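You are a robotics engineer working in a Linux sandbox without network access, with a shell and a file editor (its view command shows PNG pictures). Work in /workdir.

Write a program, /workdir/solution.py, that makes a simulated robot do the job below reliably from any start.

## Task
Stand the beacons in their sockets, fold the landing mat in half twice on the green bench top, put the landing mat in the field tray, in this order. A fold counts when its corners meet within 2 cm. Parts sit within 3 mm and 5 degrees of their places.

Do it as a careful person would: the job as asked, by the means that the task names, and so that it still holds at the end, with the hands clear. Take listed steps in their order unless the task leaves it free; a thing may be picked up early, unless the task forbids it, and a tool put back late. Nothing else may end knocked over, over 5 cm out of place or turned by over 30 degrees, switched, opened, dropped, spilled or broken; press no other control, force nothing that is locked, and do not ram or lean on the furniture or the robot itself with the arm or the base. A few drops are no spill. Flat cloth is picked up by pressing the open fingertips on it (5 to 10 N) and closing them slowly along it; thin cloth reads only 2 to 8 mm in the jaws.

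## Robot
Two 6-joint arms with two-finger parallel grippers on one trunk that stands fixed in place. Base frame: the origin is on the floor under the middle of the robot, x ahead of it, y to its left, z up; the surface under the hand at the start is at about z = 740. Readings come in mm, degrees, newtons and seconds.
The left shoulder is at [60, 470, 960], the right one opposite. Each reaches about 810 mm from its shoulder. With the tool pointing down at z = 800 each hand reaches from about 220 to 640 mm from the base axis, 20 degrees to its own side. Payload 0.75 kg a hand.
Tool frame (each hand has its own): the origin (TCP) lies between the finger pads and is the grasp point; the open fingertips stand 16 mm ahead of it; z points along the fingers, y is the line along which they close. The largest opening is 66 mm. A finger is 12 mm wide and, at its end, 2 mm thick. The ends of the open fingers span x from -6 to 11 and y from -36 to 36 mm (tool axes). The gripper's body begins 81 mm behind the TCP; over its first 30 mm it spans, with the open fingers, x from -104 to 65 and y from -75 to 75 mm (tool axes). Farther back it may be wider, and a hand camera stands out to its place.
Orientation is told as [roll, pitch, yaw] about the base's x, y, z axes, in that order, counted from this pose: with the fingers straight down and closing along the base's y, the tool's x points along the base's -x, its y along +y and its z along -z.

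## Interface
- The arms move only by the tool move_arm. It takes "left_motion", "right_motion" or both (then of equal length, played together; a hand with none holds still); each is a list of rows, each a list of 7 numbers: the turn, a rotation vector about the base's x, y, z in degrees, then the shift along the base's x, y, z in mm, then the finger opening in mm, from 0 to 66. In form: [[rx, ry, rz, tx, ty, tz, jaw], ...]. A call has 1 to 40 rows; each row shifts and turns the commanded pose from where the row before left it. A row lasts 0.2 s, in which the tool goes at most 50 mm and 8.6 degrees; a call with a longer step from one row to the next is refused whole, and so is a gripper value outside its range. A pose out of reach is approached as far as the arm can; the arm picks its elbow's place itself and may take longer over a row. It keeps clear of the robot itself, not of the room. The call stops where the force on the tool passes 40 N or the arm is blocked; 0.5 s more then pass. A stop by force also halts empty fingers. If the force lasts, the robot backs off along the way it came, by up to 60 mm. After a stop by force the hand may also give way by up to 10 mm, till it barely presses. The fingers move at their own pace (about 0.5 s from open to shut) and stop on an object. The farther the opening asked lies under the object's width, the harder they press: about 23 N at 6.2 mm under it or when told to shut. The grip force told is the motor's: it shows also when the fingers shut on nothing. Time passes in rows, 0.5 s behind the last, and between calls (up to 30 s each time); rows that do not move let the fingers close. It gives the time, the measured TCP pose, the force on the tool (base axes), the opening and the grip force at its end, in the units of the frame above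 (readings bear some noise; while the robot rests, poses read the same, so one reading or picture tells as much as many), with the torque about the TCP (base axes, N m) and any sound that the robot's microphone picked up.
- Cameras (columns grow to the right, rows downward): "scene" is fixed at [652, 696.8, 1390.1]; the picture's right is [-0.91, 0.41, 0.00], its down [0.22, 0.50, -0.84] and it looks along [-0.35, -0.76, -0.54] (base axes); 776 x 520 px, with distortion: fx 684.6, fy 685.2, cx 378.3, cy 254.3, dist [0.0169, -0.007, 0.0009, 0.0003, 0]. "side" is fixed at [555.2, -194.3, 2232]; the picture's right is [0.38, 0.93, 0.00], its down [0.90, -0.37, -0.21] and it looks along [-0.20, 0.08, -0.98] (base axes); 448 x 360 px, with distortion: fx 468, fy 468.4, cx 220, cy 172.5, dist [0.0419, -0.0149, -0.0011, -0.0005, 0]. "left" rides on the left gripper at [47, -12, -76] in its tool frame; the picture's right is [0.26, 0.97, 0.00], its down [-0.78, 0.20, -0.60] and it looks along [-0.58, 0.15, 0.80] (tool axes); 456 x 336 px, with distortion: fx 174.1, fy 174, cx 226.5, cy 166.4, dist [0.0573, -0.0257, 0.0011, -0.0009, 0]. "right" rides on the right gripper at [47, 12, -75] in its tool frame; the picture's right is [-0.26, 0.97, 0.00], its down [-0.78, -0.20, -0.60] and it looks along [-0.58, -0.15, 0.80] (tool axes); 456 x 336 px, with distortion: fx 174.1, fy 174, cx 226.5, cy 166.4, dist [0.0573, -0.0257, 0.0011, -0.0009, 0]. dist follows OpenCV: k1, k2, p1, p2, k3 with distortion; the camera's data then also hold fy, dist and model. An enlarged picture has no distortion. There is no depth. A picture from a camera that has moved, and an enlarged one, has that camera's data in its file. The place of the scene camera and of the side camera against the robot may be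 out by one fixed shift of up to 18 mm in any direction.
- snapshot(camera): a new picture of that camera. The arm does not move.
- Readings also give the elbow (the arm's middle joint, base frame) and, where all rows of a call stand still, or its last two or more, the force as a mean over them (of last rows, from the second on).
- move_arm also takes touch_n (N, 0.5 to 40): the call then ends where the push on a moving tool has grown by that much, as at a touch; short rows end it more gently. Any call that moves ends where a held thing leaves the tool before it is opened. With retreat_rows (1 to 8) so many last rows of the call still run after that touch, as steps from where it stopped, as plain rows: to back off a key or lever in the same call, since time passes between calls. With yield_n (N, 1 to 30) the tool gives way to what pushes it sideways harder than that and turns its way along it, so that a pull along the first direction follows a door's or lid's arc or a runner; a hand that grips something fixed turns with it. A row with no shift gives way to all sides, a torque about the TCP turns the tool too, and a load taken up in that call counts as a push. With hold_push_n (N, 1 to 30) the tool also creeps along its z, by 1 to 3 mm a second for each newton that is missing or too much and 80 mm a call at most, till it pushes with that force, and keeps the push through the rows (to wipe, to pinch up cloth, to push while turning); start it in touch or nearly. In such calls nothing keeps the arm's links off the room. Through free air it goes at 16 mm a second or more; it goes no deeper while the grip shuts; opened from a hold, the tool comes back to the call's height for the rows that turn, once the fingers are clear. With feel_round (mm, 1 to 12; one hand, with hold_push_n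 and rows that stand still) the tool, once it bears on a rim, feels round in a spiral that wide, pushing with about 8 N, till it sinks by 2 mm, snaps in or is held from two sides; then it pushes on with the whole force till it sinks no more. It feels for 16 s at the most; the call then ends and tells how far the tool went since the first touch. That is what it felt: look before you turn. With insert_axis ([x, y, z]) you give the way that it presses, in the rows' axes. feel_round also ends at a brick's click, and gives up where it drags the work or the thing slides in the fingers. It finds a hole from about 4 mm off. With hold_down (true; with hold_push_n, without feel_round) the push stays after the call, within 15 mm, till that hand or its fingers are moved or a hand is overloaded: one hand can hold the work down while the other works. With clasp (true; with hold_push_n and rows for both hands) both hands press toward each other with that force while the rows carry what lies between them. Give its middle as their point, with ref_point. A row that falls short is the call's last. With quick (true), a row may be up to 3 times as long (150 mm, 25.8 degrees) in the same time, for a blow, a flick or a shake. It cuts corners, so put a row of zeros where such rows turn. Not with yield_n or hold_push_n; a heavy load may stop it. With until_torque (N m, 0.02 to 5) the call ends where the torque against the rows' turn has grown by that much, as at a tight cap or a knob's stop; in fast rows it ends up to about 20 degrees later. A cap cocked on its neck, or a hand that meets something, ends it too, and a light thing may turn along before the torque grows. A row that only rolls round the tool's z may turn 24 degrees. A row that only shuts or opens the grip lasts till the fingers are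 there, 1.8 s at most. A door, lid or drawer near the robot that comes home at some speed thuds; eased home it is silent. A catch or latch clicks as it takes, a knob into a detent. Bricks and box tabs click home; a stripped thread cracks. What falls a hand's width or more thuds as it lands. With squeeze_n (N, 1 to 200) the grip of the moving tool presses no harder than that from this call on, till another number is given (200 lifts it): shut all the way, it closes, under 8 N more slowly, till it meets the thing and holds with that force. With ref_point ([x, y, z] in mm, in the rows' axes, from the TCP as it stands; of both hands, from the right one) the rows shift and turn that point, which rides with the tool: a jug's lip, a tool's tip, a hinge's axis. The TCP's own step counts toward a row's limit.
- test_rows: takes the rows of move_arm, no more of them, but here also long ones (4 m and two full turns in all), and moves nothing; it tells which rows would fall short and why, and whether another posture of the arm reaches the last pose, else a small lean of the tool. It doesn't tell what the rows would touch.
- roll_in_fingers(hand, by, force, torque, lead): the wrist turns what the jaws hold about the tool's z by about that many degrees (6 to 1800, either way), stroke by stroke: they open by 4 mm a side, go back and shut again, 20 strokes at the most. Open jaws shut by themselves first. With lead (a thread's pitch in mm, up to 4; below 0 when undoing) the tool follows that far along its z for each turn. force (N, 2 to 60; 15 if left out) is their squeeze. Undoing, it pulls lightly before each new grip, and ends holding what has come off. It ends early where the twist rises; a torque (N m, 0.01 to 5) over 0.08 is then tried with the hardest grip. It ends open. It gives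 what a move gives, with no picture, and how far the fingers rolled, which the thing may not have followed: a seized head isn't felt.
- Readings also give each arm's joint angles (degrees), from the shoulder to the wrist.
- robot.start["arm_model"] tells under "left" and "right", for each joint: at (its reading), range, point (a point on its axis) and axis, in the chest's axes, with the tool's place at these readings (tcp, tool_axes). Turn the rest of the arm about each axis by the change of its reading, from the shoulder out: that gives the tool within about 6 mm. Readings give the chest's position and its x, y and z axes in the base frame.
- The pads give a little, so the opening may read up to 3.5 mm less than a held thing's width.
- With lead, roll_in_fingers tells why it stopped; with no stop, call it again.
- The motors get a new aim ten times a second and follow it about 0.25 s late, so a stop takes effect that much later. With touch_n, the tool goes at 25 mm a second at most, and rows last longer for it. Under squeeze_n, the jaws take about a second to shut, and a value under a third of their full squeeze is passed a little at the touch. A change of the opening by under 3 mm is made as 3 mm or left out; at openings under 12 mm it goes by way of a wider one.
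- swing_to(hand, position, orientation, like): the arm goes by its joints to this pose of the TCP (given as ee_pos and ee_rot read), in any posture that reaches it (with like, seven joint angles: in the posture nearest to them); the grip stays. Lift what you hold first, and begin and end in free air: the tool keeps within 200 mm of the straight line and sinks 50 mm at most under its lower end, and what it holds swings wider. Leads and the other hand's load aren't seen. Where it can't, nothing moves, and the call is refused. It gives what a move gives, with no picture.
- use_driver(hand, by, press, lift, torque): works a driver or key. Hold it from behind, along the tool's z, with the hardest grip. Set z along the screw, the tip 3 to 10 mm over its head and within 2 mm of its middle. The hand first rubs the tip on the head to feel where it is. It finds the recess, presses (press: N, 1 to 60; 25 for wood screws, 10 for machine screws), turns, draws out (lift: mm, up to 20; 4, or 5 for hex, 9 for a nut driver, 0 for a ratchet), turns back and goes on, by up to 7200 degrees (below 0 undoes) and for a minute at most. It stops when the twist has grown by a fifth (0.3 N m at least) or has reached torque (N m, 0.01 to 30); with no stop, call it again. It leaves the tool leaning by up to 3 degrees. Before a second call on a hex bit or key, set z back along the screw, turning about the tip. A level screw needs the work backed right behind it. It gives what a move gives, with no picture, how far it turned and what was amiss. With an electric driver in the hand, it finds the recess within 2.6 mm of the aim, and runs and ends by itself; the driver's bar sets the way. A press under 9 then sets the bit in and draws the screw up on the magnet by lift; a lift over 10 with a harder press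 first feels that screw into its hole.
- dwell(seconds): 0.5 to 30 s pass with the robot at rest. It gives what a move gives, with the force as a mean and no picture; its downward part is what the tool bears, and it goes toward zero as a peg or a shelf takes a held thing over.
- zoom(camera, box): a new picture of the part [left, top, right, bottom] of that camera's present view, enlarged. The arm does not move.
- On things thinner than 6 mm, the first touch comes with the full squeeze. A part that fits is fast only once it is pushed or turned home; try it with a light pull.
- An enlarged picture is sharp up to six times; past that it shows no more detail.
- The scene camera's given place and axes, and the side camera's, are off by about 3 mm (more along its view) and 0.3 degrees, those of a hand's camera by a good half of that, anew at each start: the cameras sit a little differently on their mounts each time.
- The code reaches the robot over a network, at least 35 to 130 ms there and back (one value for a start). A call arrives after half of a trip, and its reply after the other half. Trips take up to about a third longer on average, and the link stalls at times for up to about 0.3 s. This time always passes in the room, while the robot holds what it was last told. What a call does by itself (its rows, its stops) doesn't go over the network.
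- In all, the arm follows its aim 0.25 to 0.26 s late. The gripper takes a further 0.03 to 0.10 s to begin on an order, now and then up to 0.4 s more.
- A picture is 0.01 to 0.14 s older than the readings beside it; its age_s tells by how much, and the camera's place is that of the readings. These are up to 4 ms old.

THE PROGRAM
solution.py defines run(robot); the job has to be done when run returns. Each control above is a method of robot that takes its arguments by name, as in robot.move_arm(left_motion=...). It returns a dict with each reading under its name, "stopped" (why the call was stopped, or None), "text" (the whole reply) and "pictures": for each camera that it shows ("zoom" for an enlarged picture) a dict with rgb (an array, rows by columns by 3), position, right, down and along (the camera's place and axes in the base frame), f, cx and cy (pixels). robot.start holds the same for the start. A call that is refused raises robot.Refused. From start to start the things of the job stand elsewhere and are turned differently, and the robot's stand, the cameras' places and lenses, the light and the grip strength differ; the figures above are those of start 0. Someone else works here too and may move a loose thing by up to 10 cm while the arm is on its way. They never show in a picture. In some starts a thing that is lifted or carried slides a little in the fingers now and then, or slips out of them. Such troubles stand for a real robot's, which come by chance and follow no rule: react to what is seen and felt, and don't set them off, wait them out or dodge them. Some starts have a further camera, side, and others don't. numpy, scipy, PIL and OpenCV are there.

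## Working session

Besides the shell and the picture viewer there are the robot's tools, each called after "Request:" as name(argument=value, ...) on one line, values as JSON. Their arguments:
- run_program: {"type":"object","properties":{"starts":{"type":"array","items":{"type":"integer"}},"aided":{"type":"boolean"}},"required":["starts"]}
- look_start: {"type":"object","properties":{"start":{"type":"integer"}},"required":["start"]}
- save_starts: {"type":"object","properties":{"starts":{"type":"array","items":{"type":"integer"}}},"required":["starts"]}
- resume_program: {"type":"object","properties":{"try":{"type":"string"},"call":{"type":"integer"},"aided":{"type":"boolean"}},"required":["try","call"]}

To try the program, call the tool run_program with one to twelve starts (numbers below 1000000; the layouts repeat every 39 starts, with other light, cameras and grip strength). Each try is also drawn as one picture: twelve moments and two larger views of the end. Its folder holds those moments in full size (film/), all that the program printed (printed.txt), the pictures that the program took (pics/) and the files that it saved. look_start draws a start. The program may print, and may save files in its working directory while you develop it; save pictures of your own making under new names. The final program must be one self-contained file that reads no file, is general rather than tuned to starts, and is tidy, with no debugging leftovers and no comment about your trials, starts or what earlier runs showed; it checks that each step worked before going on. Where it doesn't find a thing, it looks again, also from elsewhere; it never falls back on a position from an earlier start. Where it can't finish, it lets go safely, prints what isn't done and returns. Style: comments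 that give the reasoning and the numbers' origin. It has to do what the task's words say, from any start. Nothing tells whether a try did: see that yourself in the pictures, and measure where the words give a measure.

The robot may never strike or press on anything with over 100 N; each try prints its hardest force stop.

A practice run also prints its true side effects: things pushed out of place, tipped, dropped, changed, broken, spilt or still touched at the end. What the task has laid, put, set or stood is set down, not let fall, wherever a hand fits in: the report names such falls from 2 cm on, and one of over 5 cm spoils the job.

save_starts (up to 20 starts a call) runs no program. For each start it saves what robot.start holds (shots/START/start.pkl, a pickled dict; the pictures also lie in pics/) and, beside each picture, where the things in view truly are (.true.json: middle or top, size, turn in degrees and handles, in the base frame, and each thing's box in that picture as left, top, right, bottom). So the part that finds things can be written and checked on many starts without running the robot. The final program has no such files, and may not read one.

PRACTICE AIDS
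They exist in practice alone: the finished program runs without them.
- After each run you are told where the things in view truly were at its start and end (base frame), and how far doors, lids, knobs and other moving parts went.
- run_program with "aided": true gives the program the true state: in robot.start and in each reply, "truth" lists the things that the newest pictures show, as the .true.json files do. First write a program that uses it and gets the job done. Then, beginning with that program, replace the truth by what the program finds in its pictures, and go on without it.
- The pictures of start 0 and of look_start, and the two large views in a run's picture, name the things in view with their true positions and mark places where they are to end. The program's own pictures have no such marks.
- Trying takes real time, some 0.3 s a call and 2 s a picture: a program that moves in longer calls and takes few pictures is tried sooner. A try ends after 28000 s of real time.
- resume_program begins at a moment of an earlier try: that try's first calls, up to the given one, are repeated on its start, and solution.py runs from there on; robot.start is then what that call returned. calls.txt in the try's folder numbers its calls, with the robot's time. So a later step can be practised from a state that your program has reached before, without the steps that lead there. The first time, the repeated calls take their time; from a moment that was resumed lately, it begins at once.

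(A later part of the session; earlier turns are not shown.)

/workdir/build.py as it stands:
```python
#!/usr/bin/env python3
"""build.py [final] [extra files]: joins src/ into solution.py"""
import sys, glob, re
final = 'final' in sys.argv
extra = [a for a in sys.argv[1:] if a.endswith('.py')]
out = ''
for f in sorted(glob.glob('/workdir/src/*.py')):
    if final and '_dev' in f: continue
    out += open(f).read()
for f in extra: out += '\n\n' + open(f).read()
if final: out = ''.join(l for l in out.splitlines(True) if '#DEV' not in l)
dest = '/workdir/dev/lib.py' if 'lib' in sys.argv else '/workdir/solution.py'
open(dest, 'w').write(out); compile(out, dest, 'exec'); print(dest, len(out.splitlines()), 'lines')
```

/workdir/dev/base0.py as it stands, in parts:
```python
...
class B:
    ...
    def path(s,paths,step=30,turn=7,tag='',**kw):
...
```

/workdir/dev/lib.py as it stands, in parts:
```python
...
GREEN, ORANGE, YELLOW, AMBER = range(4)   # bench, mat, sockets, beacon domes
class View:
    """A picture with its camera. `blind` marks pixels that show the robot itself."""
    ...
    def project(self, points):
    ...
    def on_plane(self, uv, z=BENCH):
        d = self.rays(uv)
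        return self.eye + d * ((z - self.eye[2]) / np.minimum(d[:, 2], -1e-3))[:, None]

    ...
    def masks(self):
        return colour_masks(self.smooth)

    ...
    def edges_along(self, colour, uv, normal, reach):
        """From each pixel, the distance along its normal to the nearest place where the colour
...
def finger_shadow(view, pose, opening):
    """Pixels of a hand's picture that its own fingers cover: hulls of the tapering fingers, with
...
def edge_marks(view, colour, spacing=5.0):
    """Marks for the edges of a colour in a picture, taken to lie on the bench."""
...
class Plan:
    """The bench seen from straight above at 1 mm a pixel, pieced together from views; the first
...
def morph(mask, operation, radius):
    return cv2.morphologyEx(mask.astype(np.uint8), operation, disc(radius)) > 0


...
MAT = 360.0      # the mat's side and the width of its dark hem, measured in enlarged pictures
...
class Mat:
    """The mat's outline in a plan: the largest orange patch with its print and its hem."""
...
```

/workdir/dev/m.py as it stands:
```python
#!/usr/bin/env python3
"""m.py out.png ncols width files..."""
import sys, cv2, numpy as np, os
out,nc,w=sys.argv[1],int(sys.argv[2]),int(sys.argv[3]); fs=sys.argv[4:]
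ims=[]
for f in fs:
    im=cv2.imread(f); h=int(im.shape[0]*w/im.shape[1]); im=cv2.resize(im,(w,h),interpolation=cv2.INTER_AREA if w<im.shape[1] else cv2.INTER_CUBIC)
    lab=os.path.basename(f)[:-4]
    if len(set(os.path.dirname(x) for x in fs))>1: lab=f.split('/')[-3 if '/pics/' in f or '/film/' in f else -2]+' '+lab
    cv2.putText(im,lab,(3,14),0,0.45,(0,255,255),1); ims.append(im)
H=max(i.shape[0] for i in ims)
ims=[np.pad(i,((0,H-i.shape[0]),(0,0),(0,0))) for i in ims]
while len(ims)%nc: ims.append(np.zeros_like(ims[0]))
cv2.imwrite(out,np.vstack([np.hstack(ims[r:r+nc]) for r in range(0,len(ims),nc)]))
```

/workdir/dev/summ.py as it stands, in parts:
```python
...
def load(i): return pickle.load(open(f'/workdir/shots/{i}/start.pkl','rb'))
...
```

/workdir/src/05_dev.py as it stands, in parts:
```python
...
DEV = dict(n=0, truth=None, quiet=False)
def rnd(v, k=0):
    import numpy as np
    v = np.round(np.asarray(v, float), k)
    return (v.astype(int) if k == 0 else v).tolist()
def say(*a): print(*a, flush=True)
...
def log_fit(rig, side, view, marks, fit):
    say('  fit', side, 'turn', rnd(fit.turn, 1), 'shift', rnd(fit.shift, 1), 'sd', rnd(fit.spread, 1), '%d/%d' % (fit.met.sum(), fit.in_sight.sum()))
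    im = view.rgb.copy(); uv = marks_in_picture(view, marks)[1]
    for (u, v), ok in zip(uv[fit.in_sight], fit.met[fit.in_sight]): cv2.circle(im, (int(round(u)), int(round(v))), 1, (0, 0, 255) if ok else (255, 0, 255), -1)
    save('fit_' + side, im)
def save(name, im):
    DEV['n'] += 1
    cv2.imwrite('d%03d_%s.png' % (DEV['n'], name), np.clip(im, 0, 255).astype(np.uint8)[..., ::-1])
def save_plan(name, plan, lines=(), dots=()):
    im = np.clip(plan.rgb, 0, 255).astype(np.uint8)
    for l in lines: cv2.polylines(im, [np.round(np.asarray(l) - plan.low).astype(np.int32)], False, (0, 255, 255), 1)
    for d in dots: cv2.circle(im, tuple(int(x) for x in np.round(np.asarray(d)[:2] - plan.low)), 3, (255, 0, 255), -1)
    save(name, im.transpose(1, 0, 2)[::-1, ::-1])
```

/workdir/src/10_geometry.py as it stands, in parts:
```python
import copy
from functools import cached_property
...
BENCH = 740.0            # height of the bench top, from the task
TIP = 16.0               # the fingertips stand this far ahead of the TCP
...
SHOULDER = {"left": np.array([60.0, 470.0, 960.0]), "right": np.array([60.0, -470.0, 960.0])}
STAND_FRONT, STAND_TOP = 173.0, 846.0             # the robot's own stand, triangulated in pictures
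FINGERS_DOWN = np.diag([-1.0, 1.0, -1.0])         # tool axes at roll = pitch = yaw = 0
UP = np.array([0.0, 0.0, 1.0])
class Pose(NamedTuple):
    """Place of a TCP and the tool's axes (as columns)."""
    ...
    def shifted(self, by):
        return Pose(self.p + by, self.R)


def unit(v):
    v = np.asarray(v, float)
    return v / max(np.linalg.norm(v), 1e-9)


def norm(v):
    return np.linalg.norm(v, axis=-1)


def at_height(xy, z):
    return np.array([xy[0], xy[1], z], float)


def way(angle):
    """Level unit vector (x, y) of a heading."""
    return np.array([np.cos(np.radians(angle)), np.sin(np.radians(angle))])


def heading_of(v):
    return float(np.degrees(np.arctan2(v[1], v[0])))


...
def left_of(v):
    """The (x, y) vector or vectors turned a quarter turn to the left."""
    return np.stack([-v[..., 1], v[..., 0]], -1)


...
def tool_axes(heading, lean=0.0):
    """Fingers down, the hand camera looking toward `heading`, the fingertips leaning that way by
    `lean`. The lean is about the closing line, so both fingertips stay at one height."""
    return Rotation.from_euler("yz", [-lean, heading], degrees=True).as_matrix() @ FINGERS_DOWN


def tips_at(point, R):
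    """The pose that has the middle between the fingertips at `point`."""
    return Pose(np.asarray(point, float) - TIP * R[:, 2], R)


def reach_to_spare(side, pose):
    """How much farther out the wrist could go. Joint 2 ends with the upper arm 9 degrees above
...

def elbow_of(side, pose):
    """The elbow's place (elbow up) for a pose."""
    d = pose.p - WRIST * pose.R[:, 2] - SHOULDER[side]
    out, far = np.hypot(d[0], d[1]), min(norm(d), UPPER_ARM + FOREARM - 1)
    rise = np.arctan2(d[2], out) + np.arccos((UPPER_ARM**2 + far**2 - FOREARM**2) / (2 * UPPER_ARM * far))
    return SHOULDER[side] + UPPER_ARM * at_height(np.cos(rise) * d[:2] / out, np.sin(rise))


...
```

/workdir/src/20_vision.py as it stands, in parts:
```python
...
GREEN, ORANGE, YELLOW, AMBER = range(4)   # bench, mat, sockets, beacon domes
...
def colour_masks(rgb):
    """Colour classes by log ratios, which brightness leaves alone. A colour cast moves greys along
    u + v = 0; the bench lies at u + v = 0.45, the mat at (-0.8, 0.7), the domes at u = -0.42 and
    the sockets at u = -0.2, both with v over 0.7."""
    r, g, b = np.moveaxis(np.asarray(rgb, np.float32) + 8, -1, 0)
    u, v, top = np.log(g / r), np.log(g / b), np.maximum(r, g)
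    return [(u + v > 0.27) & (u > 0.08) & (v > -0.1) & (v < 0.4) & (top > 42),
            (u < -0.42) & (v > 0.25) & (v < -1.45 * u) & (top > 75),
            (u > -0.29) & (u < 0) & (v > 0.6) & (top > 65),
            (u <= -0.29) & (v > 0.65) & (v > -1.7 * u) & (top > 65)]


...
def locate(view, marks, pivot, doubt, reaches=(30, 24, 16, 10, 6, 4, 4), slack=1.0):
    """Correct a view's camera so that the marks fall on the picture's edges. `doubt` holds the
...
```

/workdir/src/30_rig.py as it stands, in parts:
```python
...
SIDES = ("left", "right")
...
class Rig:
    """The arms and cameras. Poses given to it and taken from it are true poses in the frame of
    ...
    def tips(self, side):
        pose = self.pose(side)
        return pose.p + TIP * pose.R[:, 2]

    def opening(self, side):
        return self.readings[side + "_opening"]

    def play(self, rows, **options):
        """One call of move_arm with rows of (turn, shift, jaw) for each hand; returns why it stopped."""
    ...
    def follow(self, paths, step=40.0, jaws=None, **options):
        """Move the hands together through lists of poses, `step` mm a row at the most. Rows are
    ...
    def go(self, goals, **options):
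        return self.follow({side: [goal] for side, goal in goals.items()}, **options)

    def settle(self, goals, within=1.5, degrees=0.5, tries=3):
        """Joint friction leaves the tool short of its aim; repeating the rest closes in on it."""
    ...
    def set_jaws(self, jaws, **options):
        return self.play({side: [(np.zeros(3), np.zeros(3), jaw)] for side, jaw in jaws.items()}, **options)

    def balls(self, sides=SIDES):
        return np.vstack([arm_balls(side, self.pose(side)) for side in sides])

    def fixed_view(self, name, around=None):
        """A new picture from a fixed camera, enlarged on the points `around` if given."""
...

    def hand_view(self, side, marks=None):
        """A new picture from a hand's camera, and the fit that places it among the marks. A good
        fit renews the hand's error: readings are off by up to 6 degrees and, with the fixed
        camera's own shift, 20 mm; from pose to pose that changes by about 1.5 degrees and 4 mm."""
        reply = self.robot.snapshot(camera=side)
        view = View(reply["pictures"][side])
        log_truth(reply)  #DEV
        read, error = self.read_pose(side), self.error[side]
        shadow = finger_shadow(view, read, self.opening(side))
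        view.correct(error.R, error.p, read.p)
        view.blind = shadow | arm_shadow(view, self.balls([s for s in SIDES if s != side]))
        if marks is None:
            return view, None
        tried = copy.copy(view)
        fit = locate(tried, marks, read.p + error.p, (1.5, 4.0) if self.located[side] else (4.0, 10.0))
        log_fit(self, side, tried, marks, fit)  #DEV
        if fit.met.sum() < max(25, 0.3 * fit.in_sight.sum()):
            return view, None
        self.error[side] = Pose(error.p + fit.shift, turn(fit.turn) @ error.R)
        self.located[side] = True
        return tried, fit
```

View /workdir/view/a.png

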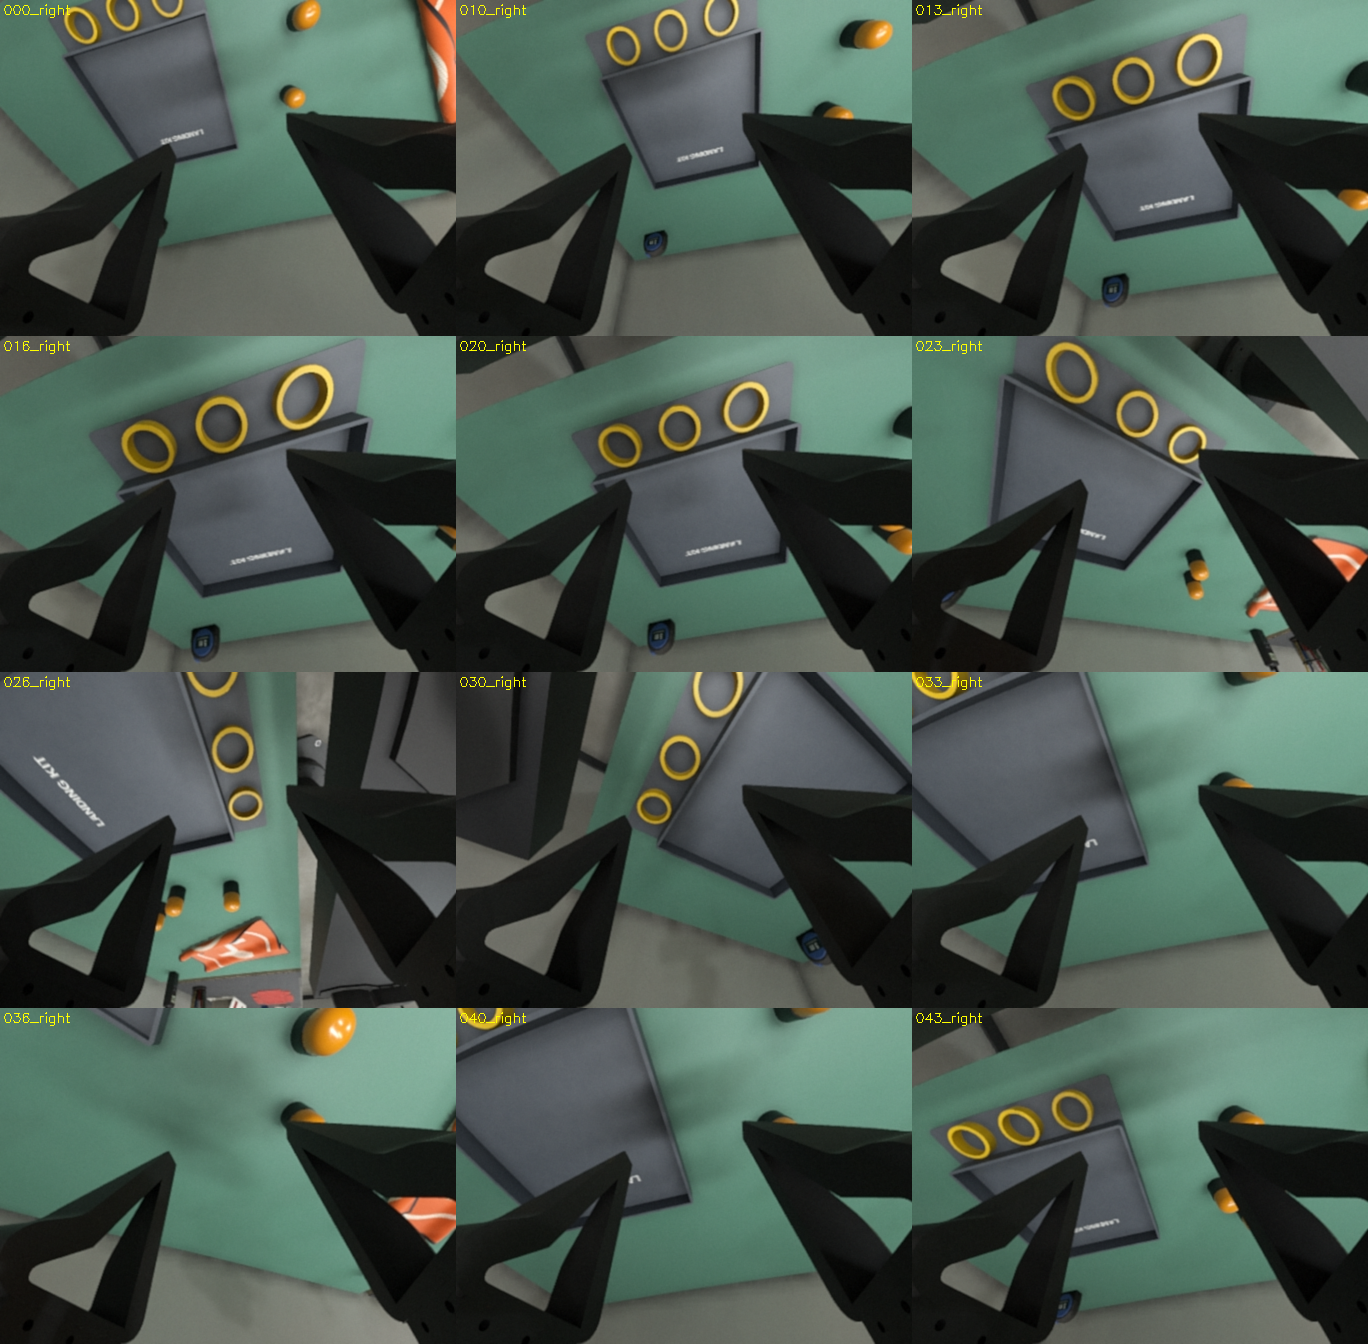

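```bash
cd /workdir && cat > src/22_kit.py <<'E'


# ---------------------------------------------------------------- bench, beacons and tray in pictures

# Sizes measured in enlarged pictures.
BEACON_RADIUS, BEACON_HEIGHT, DOME_RADIUS, DOME_FOOT = 17.5, 59.0, 16.5, 28.0
SOCKET_PITCH, SOCKET_BORE, SOCKET_OUTSIDE = 72.0, 19.0, 23.0
TRAY_FLOOR, SOCKET_TOP, TRAY_RIM = BENCH + 4, BENCH + 19, BENCH + 28
TRAY_INSIDE, SOCKETS_TO_MIDDLE = 240.0, 153.0


def circle(count):
    return way(np.arange(count) * 360.0 / count).T


def lathe(profile):
    """Points on a round body, from (radius, height) pairs."""
    return np.vstack([np.c_[radius * circle(48), np.full(48, height)] for radius, height in profile])


DOME = lathe([(DOME_RADIUS, DOME_FOOT)] + [way(a) * DOME_RADIUS + [0, BEACON_HEIGHT - DOME_RADIUS]
                                           for a in range(0, 91, 10)])
BEACON = np.vstack([DOME, lathe([(BEACON_RADIUS, 0), (BEACON_RADIUS, DOME_FOOT)])])
DOME_MIDDLE = 43.0   # height above the foot that the middle of the dome's silhouette stands for


def blobs(mask, least):
    """Convex hulls of a mask's patches (which closes highlights and bores), with areas and middles."""
    found = []
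    for rim in cv2.findContours(mask.astype(np.uint8), cv2.RETR_EXTERNAL, cv2.CHAIN_APPROX_SIMPLE)[0]:
        moments = cv2.moments(cv2.convexHull(rim))
        if moments["m00"] >= least:
            found.append((moments["m00"], np.array([moments["m10"], moments["m01"]]) / moments["m00"]))
    return found


def silhouette(view, points):
    return cv2.convexHull(view.project(points).astype(np.float32))


def shadow_of(view, points):
    mask = np.zeros(view.blind.shape, np.uint8)
    cv2.fillConvexPoly(mask, np.round(silhouette(view, points)).astype(np.int32), 1)
    return morph(mask, cv2.MORPH_DILATE, 3)


def bench_marks(view):
    """Marks on the bench's own edges: those green edges that lie on the hull of all green."""
    count, labels, stats, _ = cv2.connectedComponentsWithStats(
        morph(view.masks[GREEN], cv2.MORPH_OPEN, 2).astype(np.uint8))
    large = [k for k in range(1, count) if stats[k, cv2.CC_STAT_AREA] > 0.02 * labels.size]
    marks = edge_marks(view, GREEN, 12.0)
    if not large or not len(marks):
        return marks[:0]
    rim = cv2.convexHull(np.argwhere(np.isin(labels, large))[:, ::-1].astype(np.float32))
    hull = view.on_plane(rim[:, 0])[:, :2].astype(np.float32)
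    depth = lambda xy: np.array([cv2.pointPolygonTest(hull, tuple(map(float, p)), True) for p in xy])
    here, inside = depth(marks[:, :2]), depth(marks[:, :2] - 20 * marks[:, 4:6])
    return marks[(np.abs(here) < 7) & (inside - here > 18)]


def find_domes(view):
    """Where on the bench beacons would stand to show the amber patches of a picture."""
    places = []
    for area, uv in blobs(morph(view.masks[AMBER] & ~view.blind, cv2.MORPH_OPEN, 1), 12):
        foot = view.on_plane(uv, BENCH + DOME_MIDDLE)[0] - DOME_MIDDLE * UP
        if foot[0] > STAND_FRONT and norm(foot) < 1400:
            share = area / max(cv2.contourArea(silhouette(view, foot + DOME)), 1)
            if 0.35 < share < 2.2:
                places.append(foot)
    return places


def fit_dome(view, foot, height_doubt):
    """The foot of an upright beacon, from its dome's outline; None if the outline doesn't match.
    One picture tells the height only by the dome's size, so it is tied to the guess."""
    normals, guess = circle(36), np.array(foot, float)
    foot, prior = guess.copy(), np.diag(1 / np.array([30.0, 30.0, height_doubt])**2)
    for reach in (16, 10, 6, 4, 3):
        points = foot + DOME[(view.project(foot + DOME) @ normals.T).argmax(0)]
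        uv = view.project(points)
        offset = view.edges_along(AMBER, uv, normals, reach)
        met = np.isfinite(offset)
        if met.sum() < 10:
            return None
        J = np.stack([((view.project(points + d) - uv) * normals).sum(1) for d in np.eye(3)], 1)[met]
        weight = 1 / (1 + (offset[met] / max(1.0, reach / 3))**2)**2
        foot += np.linalg.solve(J.T @ (J * weight[:, None]) + prior,
                                J.T @ (weight * offset[met]) - prior @ (foot - guess))
    log_dome(view, foot, uv[met] + normals[met] * offset[met, None], offset[met])  #DEV
    return foot if (np.abs(offset[met]) < 1.5).sum() >= max(10, 0.6 * met.sum()) else None


class Tray(NamedTuple):
    """The middle socket's place and the level direction from it into the tray."""
    origin: np.ndarray
    ahead: np.ndarray

    @property
    def sockets(self):
        return [at_height(self.origin + k * SOCKET_PITCH * left_of(self.ahead), TRAY_FLOOR) for k in (-1, 0, 1)]

    @property
    def middle(self):
        return self.origin + SOCKETS_TO_MIDDLE * self.ahead

    def covers(self, xy, margin=0.0):
        d = np.asarray(xy)[..., :2] - self.middle
        along, across, half = d @ self.ahead, d @ left_of(self.ahead), TRAY_INSIDE / 2 + 6 + margin
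        return (np.abs(across) < half) & (along < half) & (along > -half - 54)

    def marks(self):
        out = circle(24)
        return np.vstack([np.c_[socket[:2] + radius * out, np.tile([TRAY_FLOOR, SOCKET_TOP], (24, 1)),
                                sense * out, np.full(24, YELLOW)]
                          for socket in self.sockets for radius, sense in ((SOCKET_OUTSIDE, 1), (SOCKET_BORE, -1))])


def find_tray(views, low, high):
    """The tray, by the row of three yellow rings that fits the plan best; None if there is none."""
    plan = Plan(views, low, high, SOCKET_TOP - 2)
    ring = np.zeros((61, 61), np.float32)
    cv2.circle(ring, (30, 30), int((SOCKET_BORE + SOCKET_OUTSIDE) / 2), 1, 4)
    score = cv2.filter2D(plan.masks[YELLOW].astype(np.float32), -1, ring / ring.sum())
    score = cv2.GaussianBlur(score, (0, 0), 1.5)
    rings, rest = [], score.copy()
    while len(rings) < 4 and rest.max() > 0.15:
        row, column = np.unravel_index(rest.argmax(), rest.shape)
        rings.append(plan.low + [column, row])
        cv2.circle(rest, (int(column), int(row)), 50, 0, -1)
    for trio in itertools.permutations(rings, 3):
        first, middle, last = trio
        if abs(norm(last - first) - 2 * SOCKET_PITCH) < 10 and norm((first + last) / 2 - middle) < 6:
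            tray = Tray(np.mean(trio, 0), -left_of(unit(last - first)))
            if tray.ahead[0] > 0:
                return tray
    return None
E
sed -i 's/^import copy$/import copy\nimport itertools/' src/10_geometry.py
cat >> src/05_dev.py <<'E'
def log_dome(view, foot, uv, offset):
    say('  dome', rnd(foot, 1), 'n', len(offset), 'med %.2f rms %.2f' % (np.median(offset), np.sqrt(np.mean(offset**2))))
    if DEV['quiet']: return
    im = cv2.resize(view.rgb, None, fx=2, fy=2, interpolation=cv2.INTER_CUBIC)
    cv2.polylines(im, [np.round(silhouette(view, foot + BEACON) * 2 + 0.5).astype(np.int32)], True, (0, 255, 255), 1)
    for u, v in uv: cv2.circle(im, (int(round(2 * u + .5)), int(round(2 * v + .5))), 1, (0, 0, 255), -1)
    save('dome', im)
E
./build.py lib
cat > dev/t_kit.py <<'E'
import sys,pickle,os; sys.path.insert(0,'/workdir/dev')
from lib import *
os.makedirs('/tmp/o',exist_ok=True); os.chdir('/tmp/o'); os.system('rm -f /tmp/o/*')
for d in ('008_start0','008_start6'):
    D=pickle.load(open('/workdir/runs/'+d+'/cal.pkl','rb')); maps=[View(p) for p in D['maps']]
    T=D['truth']; T=T['things'] if isinstance(T,dict) else T
    print([t['centre'] for t in T if t['name']=='landing beacon'])
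    for v in maps:
        t0=time.time(); m=bench_marks(v); B=find_domes(v); tr=find_tray([v],[150,-800],[800,0])
        print(len(m),rnd(B),tr,time.time()-t0)
        im=v.rgb.copy()
        for u in v.project(m[:,:3]): cv2.circle(im,tuple(int(round(x)) for x in u),1,(255,0,255),-1)
        save('b',im)
        for b in B: fit_dome(v,b,0.5)
    for e in D['log']:
        if e['h']=='right':
            v=View(e['pic']); p=np.array(e['r']['right_ee_pos']); R=Rotation.from_euler('xyz',e['r']['right_ee_rot'],degrees=True).as_matrix()@FINGERS_DOWN
            v.blind=finger_shadow(v,Pose(p,R),66); B=find_domes(v); print(rnd(p),rnd(B))
            for b in B:
                if norm(b-v.eye)<300: fit_dome(v,b,5)
E
python3 dev/t_kit.py; ls /tmp/o
```

```text
/workdir/dev/lib.py 732 lines
[[463.0, -194.0, 769.0], [345.0, -174.0, 769.0], [533.0, -145.0, 769.0]]
204 [[532, -143, 740], [463, -193, 740], [345, -173, 740]] None 0.15966463088989258
  dome [530.4, -141.7, 740.0] n 36 med -0.15 rms 0.17
  dome [460.7, -190.4, 740.0] n 36 med -0.19 rms 0.20
  dome [340.8, -170.6, 740.0] n 33 med -0.26 rms 0.26
160 [[522, -143, 740], [453, -190, 740], [334, -172, 740]] Tray(origin=array([ 259.        , -444.66666667]), ahead=array([ 1., -0.])) 0.14360642433166504
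  dome [522.0, -147.5, 740.0] n 31 med 0.12 rms 0.17
  dome [451.8, -196.1, 740.0] n 36 med 0.05 rms 0.19
  dome [332.3, -176.5, 740.0] n 33 med 0.09 rms 0.16
78 [[531, -142, 740], [462, -191, 740], [343, -171, 740]] None 0.09435200691223145
  dome [530.8, -141.2, 740.0] n 36 med -0.20 rms 0.20
  dome [460.9, -190.0, 740.0] n 36 med -0.27 rms 0.28
  dome [341.3, -170.4, 740.0] n 36 med -0.43 rms 0.46
161 [[522, -143, 740], [453, -191, 740], [334, -171, 740]] Tray(origin=array([ 259., -445.]), ahead=array([ 1., -0.])) 0.11982250213623047
  dome [521.8, -147.7, 740.0] n 29 med 0.27 rms 0.35
  dome [451.9, -195.9, 740.0] n 36 med 0.18 rms 0.24
  dome [332.3, -176.4, 740.0] n 31 med 0.23 rms 0.29
60 [[531, -142, 740], [462, -190, 740], [343, -171, 740]] Tray(origin=array([ 272.33333333, -441.66666667]), ahead=array([ 0.99997622, -0.00689639])) 0.1018838882446289
  dome [530.8, -141.3, 740.0] n 36 med -0.20 rms 0.21
  dome [461.0, -190.1, 740.0] n 36 med -0.25 rms 0.25
  dome [341.4, -170.4, 740.0] n 36 med -0.44 rms 0.47
123 [[522, -143, 740], [453, -191, 740], [334, -171, 740]] Tray(origin=array([ 258.66666667, -445.        ]), ahead=array([ 0.99997589, -0.00694428])) 0.13434243202209473
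  dome [521.5, -147.5, 740.1] n 27 med 0.48 rms 0.57
  dome [451.6, -195.7, 740.1] n 30 med 0.38 rms 0.50
  dome [332.0, -176.2, 740.1] n 29 med 0.35 rms 0.50
[327, -454, 1002] [[342, -201, 740]]
[282, -449, 899] []
[280, -449, 853] []
[274, -450, 889] []
[280, -451, 901] [[468, -203, 740]]
[281, -450, 902] [[445, -222, 740], [336, -203, 740]]
[279, -451, 904] []
[401, -303, 898] []
[558, -246, 895] [[466, -200, 740]]
  dome [466.1, -199.7, 739.2] n 13 med 0.00 rms 0.14
[404, -302, 894] []
[281, -299, 907] []
[443, -301, 902] [[527, -161, 740], [467, -209, 740], [347, -188, 740]]
  dome [463.2, -204.6, 740.8] n 19 med 0.08 rms 0.20
  dome [346.7, -184.3, 737.1] n 17 med -0.14 rms 0.21
[305, -377, 898] [[340, -192, 740]]
[394, -401, 903] [[335, -192, 740]]
[305, -5, 897] [[559, -165, 740], [349, -185, 740]]
[303, -290, 784] []
[303, -290, 784] []
[304, -289, 784] []
[297, -294, 784] []
[[551.0, -129.0, 769.0], [634.0, -231.0, 769.0], [537.0, -257.0, 769.0]]
175 [[627, -229, 740], [544, -128, 740], [531, -256, 740]] Tray(origin=array([ 266.        , -443.66666667]), ahead=array([ 1., -0.])) 0.08939504623413086
  dome [625.5, -231.2, 740.0] n 36 med -0.36 rms 0.35
  dome [541.8, -129.2, 740.0] n 36 med -0.34 rms 0.35
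  dome [528.2, -258.1, 740.0] n 36 med -0.38 rms 0.43
243 [[551, -121, 740], [635, -221, 740], [538, -248, 740]] Tray(origin=array([ 274., -437.]), ahead=array([ 1., -0.])) 0.10892677307128906
  dome [551.8, -123.9, 740.0] n 36 med -0.05 rms 0.23
  dome [635.7, -225.2, 740.0] n 36 med -0.04 rms 0.24
  dome [538.8, -252.5, 740.0] n 36 med 0.00 rms 0.22
85 [[625, -225, 740], [543, -128, 740], [530, -256, 740]] None 0.08638119697570801
  dome [625.7, -231.8, 740.0] n 19 med -0.10 rms 0.39
  dome [541.9, -128.9, 740.0] n 36 med -0.53 rms 0.58
  dome [528.9, -257.8, 740.0] n 27 med -0.39 rms 0.59
47 [[551, -120, 740], [634, -221, 740], [538, -248, 740]] None 0.1195230484008789
  dome [551.5, -123.3, 740.0] n 36 med 0.37 rms 0.40
  dome [635.5, -224.5, 740.0] n 36 med 0.41 rms 0.42
  dome [538.5, -251.8, 740.0] n 36 med 0.40 rms 0.38
74 [[626, -230, 740], [543, -128, 740], [530, -256, 740]] Tray(origin=array([ 264.66666667, -444.        ]), ahead=array([ 0.99990619, -0.01369735])) 0.10385322570800781
  dome [625.5, -231.1, 740.0] n 36 med -0.40 rms 0.48
  dome [541.7, -129.1, 740.0] n 36 med -0.51 rms 0.57
  dome [528.5, -257.7, 740.0] n 36 med -0.44 rms 0.58
75 [[551, -120, 740], [634, -221, 740], [538, -248, 740]] Tray(origin=array([ 273.66666667, -438.        ]), ahead=array([0.99997589, 0.00694428])) 0.13428020477294922
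  dome [551.4, -123.3, 740.1] n 34 med 0.67 rms 0.65
  dome [635.4, -224.5, 740.1] n 36 med 0.66 rms 0.62
  dome [538.4, -251.8, 740.0] n 36 med 0.60 rms 0.57
[326, -455, 1002] []
[283, -450, 900] []
[279, -447, 852] []
[274, -450, 891] []
[282, -451, 901] [[617, -241, 740], [538, -142, 740], [528, -264, 740]]
[282, -451, 902] []
[280, -448, 903] []
[401, -304, 900] [[625, -233, 740], [533, -260, 740]]
  dome [534.8, -259.7, 741.3] n 29 med 0.03 rms 0.12
[559, -246, 894] [[632, -233, 740], [538, -260, 740]]
  dome [633.3, -232.5, 741.9] n 33 med 0.07 rms 0.15
  dome [538.8, -258.8, 739.9] n 36 med -0.01 rms 0.16
[400, -300, 897] [[624, -234, 740], [532, -260, 740]]
  dome [535.1, -259.9, 740.6] n 36 med 0.02 rms 0.13
[282, -300, 903] [[620, -234, 740], [530, -259, 740]]
[445, -300, 904] [[627, -234, 740], [546, -136, 740], [534, -260, 740]]
  dome [536.9, -259.1, 740.1] n 36 med 0.02 rms 0.16
[305, -378, 899] []
[393, -402, 900] [[623, -238, 740], [541, -142, 740], [531, -263, 740]]
[307, -6, 897] [[625, -226, 740], [545, -128, 740]]
[301, -290, 784] [[557, -251, 740]]
[301, -290, 784] [[556, -250, 740]]
[303, -290, 784] [[557, -250, 740]]
[295, -293, 784] [[545, -253, 740]]
d001_b.png
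d002_dome.png
d003_dome.png
d004_dome.png
d005_b.png
d006_dome.png
d007_dome.png
d008_dome.png
d009_b.png
d010_dome.png
d011_dome.png
d012_dome.png
d013_b.png
d014_dome.png
d015_dome.png
d016_dome.png
d017_b.png
d018_dome.png
d019_dome.png
d020_dome.png
d021_b.png
d022_dome.png
d023_dome.png
d024_dome.png
d025_dome.png
d026_dome.png
d027_dome.png
d028_b.png
d029_dome.png
d030_dome.png
d031_dome.png
d032_b.png
d033_dome.png
d034_dome.png
d035_dome.png
d036_b.png
d037_dome.png
d038_dome.png
d039_dome.png
d040_b.png
d041_dome.png
d042_dome.png
d043_dome.png
d044_b.png
d045_dome.png
d046_dome.png
d047_dome.png
d048_b.png
d049_dome.png
d050_dome.png
d051_dome.png
d052_dome.png
d053_dome.png
d054_dome.png
d055_dome.png
d056_dome.png
```

```bash
cd /workdir && dev/m.py view/a.png 3 600 /tmp/o/d001_b.png /tmp/o/d005_b.png /tmp/o/d017_b.png /tmp/o/d028_b.png /tmp/o/d032_b.png /tmp/o/d053_dome.png
```

```text
(no output)
```

View /workdir/view/a.png

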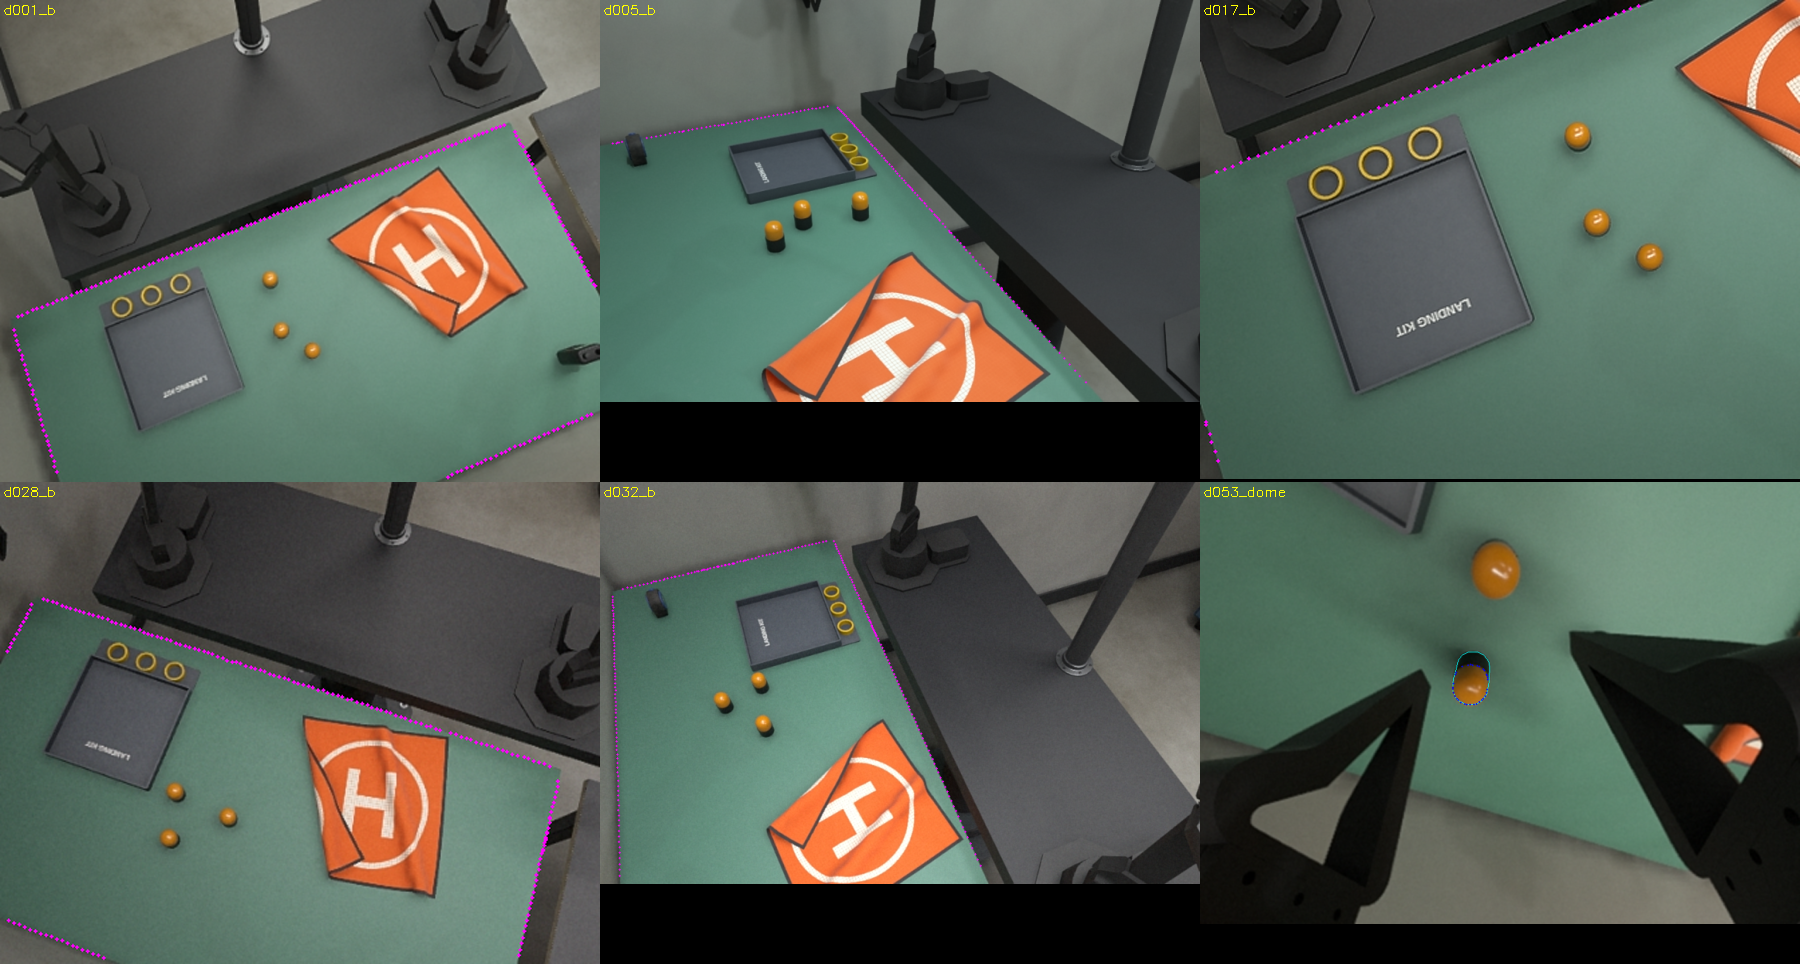

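```bash
cd /workdir && python3 - <<'E'
import re
s=open('src/10_geometry.py').read()
s=s.replace('''def elbow_of(side, pose):''','''# Corners of the hand's bulk in tool axes: finger rail, hand camera, and the box opposite the camera.
HAND = np.array([(x, y, z) for xs, ys, zs in (((-35, 30), (-76, 76), (-81, -125)), ((30, 66), (-32, 32), (-60, -100)),
                                              ((-104, -35), (-28, 28), (-81, -150)))
                 for x in xs for y in ys for z in zs], float)


def stand_clearance(pose):
    corners = pose.p + HAND @ pose.R.T
    return np.maximum(corners[:, 0] - STAND_FRONT, corners[:, 2] - STAND_TOP).min()


def elbow_of(side, pose):''')
open('src/10_geometry.py','w').write(s)
s=open('src/20_vision.py').read()
s=s.replace("(u < 0) & (v > 0.6)","(u < 0) & (v > 0.5)")
open('src/20_vision.py','w').write(s)
s=open('src/30_rig.py').read()
s=s.replace('''    def balls(self''','''    def hold_still(self, sides, rows, **options):
        return self.play({side: [(np.zeros(3), np.zeros(3), self.jaw[side])] * rows for side in sides}, **options)

    def park(self, sides=SIDES):
        """Straight up, then out beside the shoulders, where the arms hide nothing on the bench."""
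        paths = {}
        for side in sides:
            now, out = self.pose(side), np.sign(SHOULDER[side][1])
            goal = Pose(np.array([260.0, 600.0 * out, 1050.0]), tool_axes(0))
            if norm(goal.p - now.p) > 40:
                up = now.shifted(UP * max(0.0, 900.0 - now.p[2]))
                via = Pose(np.array([340.0, 420.0 * out, 1030.0]), goal.R) if now.p[1] * out < 420 else goal
                paths[side] = [up, via, goal]
        if paths:
            self.follow(paths, step=48.0)

    def balls(self''')
s=s.replace('''def hand_view(self, side, marks=None):''','''def hand_view(self, side, marks=None, load=None):''')
s=s.replace('''        tried = copy.copy(view)
''','''        tried = copy.copy(view)
        if load is not None:
            tried.blind = view.blind | shadow_of(view, load)
''')
s=s.replace('''        self.located[side] = True
''','''        self.located[side], tried.blind = True, view.blind
''')
open('src/30_rig.py','w').write(s)
E
cat > src/35_room.py <<'E'


# ---------------------------------------------------------------- what lies where

def box(low, high, z=BENCH):
    return np.array([(x, y, z) for x in (low[0], high[0]) for y in (low[1], high[1])], float)


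class Room:
    """What the cameras last showed of the bench, the tray, the beacons and the mat."""

    def __init__(self, rig):
        self.rig = rig
        self.main = next(iter(rig.fixed))
        self.bench = self.cloth = np.zeros((0, 7))
        self.tray, self.beacons = None, []

    @property
    def marks(self):
        return np.vstack([self.bench, self.cloth] + ([self.tray.marks()] if self.tray else []))

    def survey(self):
        rig = self.rig
        rig.park()
        whole = rig.fixed_view(self.main)
        self.bench = bench_marks(whole)
        self.cloth = edge_marks(whole, ORANGE, 9.0)
        for name in rig.fixed:
            if name != self.main:
                other = rig.fixed_view(name)
                rig.fixed_fits[name] = locate(other, self.marks, other.eye, (0.5, 15.0), (20, 12, 8, 5, 4))
                log_fit(rig, name, other, self.marks, rig.fixed_fits[name])  #DEV
        self.look_at_kit()

    def look_at_kit(self):
        low, high = (170, -800), (720, 50)
        view = self.rig.fixed_view(self.main, box(low, high))
        self.tray = find_tray([view], low, high) or self.tray
        self.beacons = [foot if (fitted := fit_dome(view, foot, 0.5)) is None else fitted for foot in find_domes(view)]
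        say('kit', self.tray, rnd(self.beacons))  #DEV

    def look_at_mat(self, low=(150, -250), high=(800, 600)):
        views = [self.rig.fixed_view(name, box(low, high)) for name in self.rig.fixed]
        self.cloth = edge_marks(views[0], ORANGE, 9.0)
        mat = Mat(Plan(views, low, high))
        if mat.outline is not None: save_plan('mat', mat.plan, [mat.outline], [c.tip for c in mat.corners()]); say('mat', rnd([c.tip for c in mat.corners()]), 'area %.2f' % (mat.area / MAT**2), mat.whole)  #DEV
        return mat
E
cat > src/40_beacons.py <<'E'


# ---------------------------------------------------------------- step 1: the beacons

GRIP_HEIGHT = 37.0     # TCP above the foot: the fingertips end 6 mm above a socket's rim
BEACON_JAWS = 58.0     # 11 mm to spare each side, yet clear of a neighbour 70 mm away
CARRY_FOOT = BENCH + BEACON_HEIGHT + 25     # a carried beacon clears the standing ones


class Beacons:
    """Takes the beacons to their sockets with the right hand, which alone reaches the tray."""

    def __init__(self, rig, room):
        self.rig, self.room = rig, room
        self.grip = np.zeros(3)     # the held beacon's foot in tool axes

    def seated(self, socket):
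        return any(norm(foot[:2] - socket[:2]) < 10 for foot in self.room.beacons)

    def loose(self):
        return [foot for foot in self.room.beacons
                if all(norm(foot[:2] - socket[:2]) >= 10 for socket in self.room.tray.sockets)]

    def run(self):
        rig, room = self.rig, self.room
        for _ in range(8):
            free = [socket for socket in room.tray.sockets if not self.seated(socket)]
            if not free:
                return
            foot = min(self.loose(), key=lambda p: norm(p - SHOULDER["right"]))
            lean = self.take(foot)
            self.seat(free[0], lean)

    def grasp_for(self, foot, others):
        """The most upright grasp within reach whose fingers keep clear of the other things."""
        def cost(heading, lean):
            pose = Pose(foot + GRIP_HEIGHT * UP, tool_axes(heading, lean))
            fingers = foot[:2] + np.outer([-42, -32, 32, 42], left_of(way(heading)))
            gap = min([norm(fingers - other[:2]).min() - BEACON_RADIUS for other in others] + [30.0])
            return (2 * lean + 0.1 * abs(heading) + 3 * (30 - gap) + 50 * self.room.tray.covers(fingers, 4).any()
                    + 1e3 * (reach_to_spare("right", pose) < 20) + 1e3 * (stand_clearance(pose) < 12))
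        return min(itertools.product(range(-60, 91, 15), range(-15, 61, 5)), key=lambda c: cost(*c))

    def take(self, foot):
        rig, room = self.rig, self.room
        others = [other for other in room.beacons if other is not foot]
        heading, lean = self.grasp_for(foot, others)
        R = tool_axes(heading, lean)
        say('TAKE', rnd(foot), heading, lean)  #DEV
        for clear in (60.0, 10.0):      # fingertips above the dome
            back = (BEACON_HEIGHT + clear + TIP - GRIP_HEIGHT)
            rig.go({"right": Pose(foot + (GRIP_HEIGHT + back) * UP, R)}, step=48.0, jaws={"right": BEACON_JAWS})
            view, fit = rig.hand_view("right", room.marks)
            seen = min(find_domes(view), key=lambda p: norm(p - foot))
            foot = fit_dome(view, seen, 3.0)
        goal = Pose(foot + GRIP_HEIGHT * UP, R)
        rig.go({"right": goal.shifted(30 * UP)})
        rig.go({"right": goal}, step=15.0)
        rig.settle({"right": goal}, within=1.5, degrees=1.0)
        rig.play({"right": [(np.zeros(3), np.zeros(3), jaw) for jaw in (48, 42, 37, 25)]})
        pose = rig.pose("right")
        self.grip = pose.R.T @ (foot - pose.p)
        room.beacons = others
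        rig.go({"right": pose.shifted((CARRY_FOOT - BENCH) * UP)}, step=25.0)
        return lean

    def held_foot(self):
        pose = self.rig.pose("right")
        return pose.p + pose.R @ self.grip

    def look_at_load(self):
        view, fit = self.rig.hand_view("right", self.room.marks, self.held_foot() + BEACON)
        foot = fit_dome(view, self.held_foot(), 3.0)
        pose = self.rig.pose("right")
        self.grip = pose.R.T @ (foot - pose.p)
        say('  grip', rnd(self.grip, 1))  #DEV
        return foot

    def seat(self, socket, lean):
        rig = self.rig
        R = tool_axes(0, lean)
        over = lambda z: Pose(at_height(socket, z) - R @ self.grip, R)
        say('SEAT', rnd(socket, 1))  #DEV
        rig.go({"right": over(CARRY_FOOT)}, step=40.0)
        self.look_at_load()
        rig.go({"right": over(SOCKET_TOP + 20)}, step=25.0)
        rig.go({"right": over(SOCKET_TOP + 7)})
        for _ in range(4):
            if norm((self.look_at_load() - socket)[:2]) < 0.9:
                break
            rig.settle({"right": over(self.held_foot()[2])}, within=0.7, degrees=1.0, tries=3)
        rig.hold_still(["right"], 12, hold_push_n=6, insert_axis=[0, 0, -1])
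        foot = self.look_at_load()
        if foot[2] > TRAY_FLOOR + 7:
            rig.hold_still(["right"], 12, hold_push_n=8, insert_axis=[0, 0, -1], feel_round=4)
            say(rig.readings["text"][:600])  #DEV
            foot = self.look_at_load()
        rig.play({"right": [(np.zeros(3), np.zeros(3), jaw) for jaw in (40, BEACON_JAWS)]})
        rig.go({"right": rig.pose("right").shifted(75 * UP)}, step=25.0)
        self.room.beacons.append(socket)
E
cat > dev/e5.py <<'E'
def pinch(rig, room, goals, opening, push=7):
    sides = list(goals); Z = np.zeros(3)
    rig.go({s: g.shifted(90 * UP) for s, g in goals.items()}, step=48.0, jaws=dict.fromkeys(sides, opening))
    for s in sides: rig.hand_view(s, room.marks)
    rig.go({s: g.shifted(35 * UP) for s, g in goals.items()})
    rig.go({s: g.shifted(16 * UP) for s, g in goals.items()})
    for s in sides: rig.hand_view(s, room.marks)
    rig.settle({s: g.shifted(10 * UP) for s, g in goals.items()}, within=2.0, degrees=0.4, tries=4)
    rig.hold_still(sides, 8, hold_push_n=push, insert_axis=[0, 0, -1], hold_down=True)
    for s in sides: rig.hand_view(s, room.marks); say('   level', s, np.degrees(np.arcsin(rig.pose(s).R[2, 1])).round(2), rnd(rig.tips(s) - goals[s].p - TIP * goals[s].R[:, 2], 1))
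    rig.play({s: [(Z, Z, o) for o in list(np.arange(opening, 11, -4.0)) + [0]] for s in sides}, hold_push_n=push, insert_axis=[0, 0, -1])
    rig.set_jaws(dict.fromkeys(sides, 0))
    for s in sides: rig.hand_view(s)
    rig.go({s: rig.pose(s).shifted(40 * UP) for s in sides}, step=15.0)
    for s in sides: rig.hand_view(s)

def corner_grasp(side, corner, depth):
    point = at_height(corner.tip + depth * corner.inward, BENCH + 1); h0 = heading_of(corner.inward)
    def cost(h, lean):
        pose = tips_at(point, tool_axes(h0 + h, lean))
        return abs(h) + abs(lean) + 1e3 * (reach_to_spare(side, pose) < 15) + 1e3 * (stand_clearance(pose) < 8)
    h, lean = min(itertools.product(range(-30, 31, 10), range(-30, 41, 5)), key=lambda c: cost(*c))
    say('grasp', side, rnd(point), round(h0), h, lean)
    return tips_at(point, tool_axes(h0 + h, lean))

def shots(rig, room, both=True):
    for n in rig.fixed: rig.fixed_view(n, np.vstack([box((170, -250), (620, 250)), box((250, -200), (400, 200), 1000)]))

def run(robot):
    DEV['quiet'] = False
    rig = Rig(robot); room = Room(rig); room.survey()
    Beacons(rig, room).run()
    rig.park(); room.look_at_kit()
    mat = room.look_at_mat()
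    cs = sorted(mat.corners(), key=lambda c: c.tip[0])[:2]; cs.sort(key=lambda c: -c.tip[1])
    D = 36.0; OP = 48.0
    goals = {s: corner_grasp(s, c, D) for s, c in zip(SIDES, cs)}
    pinch(rig, room, goals, OP)
    if min(rig.opening(s) for s in SIDES) < 0.8: return
    half = 180 - D / 2**0.5 - 4; yc = 20; xf = 260; L = 360 - D / 2**0.5
    def both(x, h, half=half): return {s: tips_at([x, yc + k * half, BENCH + h], tool_axes(-45 * k)) for s, k in zip(SIDES, (1, -1))}
    def path(pts, **kw): rig.follow({s: [both(*p)[s] for p in pts] for s in SIDES}, **kw)
    rig.go({s: rig.pose(s).shifted([40, 0, 130]) for s in SIDES}, step=30)
    path([(300, L + 30, half - 15)], step=30); shots(rig, room)
    path([(xf, L + 20)], step=15); shots(rig, room)
    path([(xf + 30, L - 10), (xf + 200, L - 175), (xf + 240, 125)], step=22); shots(rig, room)
    path([(xf + 150, 145), (xf + 90, 115), (xf + 60, 75)], step=22)
    room.cloth = room.cloth[:0]
    for s in SIDES: rig.hand_view(s, room.marks)
    mat = room.look_at_mat((150, -300), (650, 300))
    path([(xf + 45, 45)], step=15)
    for s in SIDES: rig.hand_view(s, room.marks)
    path([(xf + 28, 8)], step=15)
    for s in SIDES: rig.hand_view(s, room.marks)
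    rig.set_jaws(dict.fromkeys(SIDES, 30))
    rig.go({s: rig.pose(s).shifted(80 * UP) for s in SIDES}, step=25.0)
    for s in SIDES: rig.hand_view(s, room.marks)
    rig.park(); room.look_at_mat((150, -300), (650, 300))
E
./build.py dev/e5.py
```

```text
/workdir/solution.py 968 lines
```

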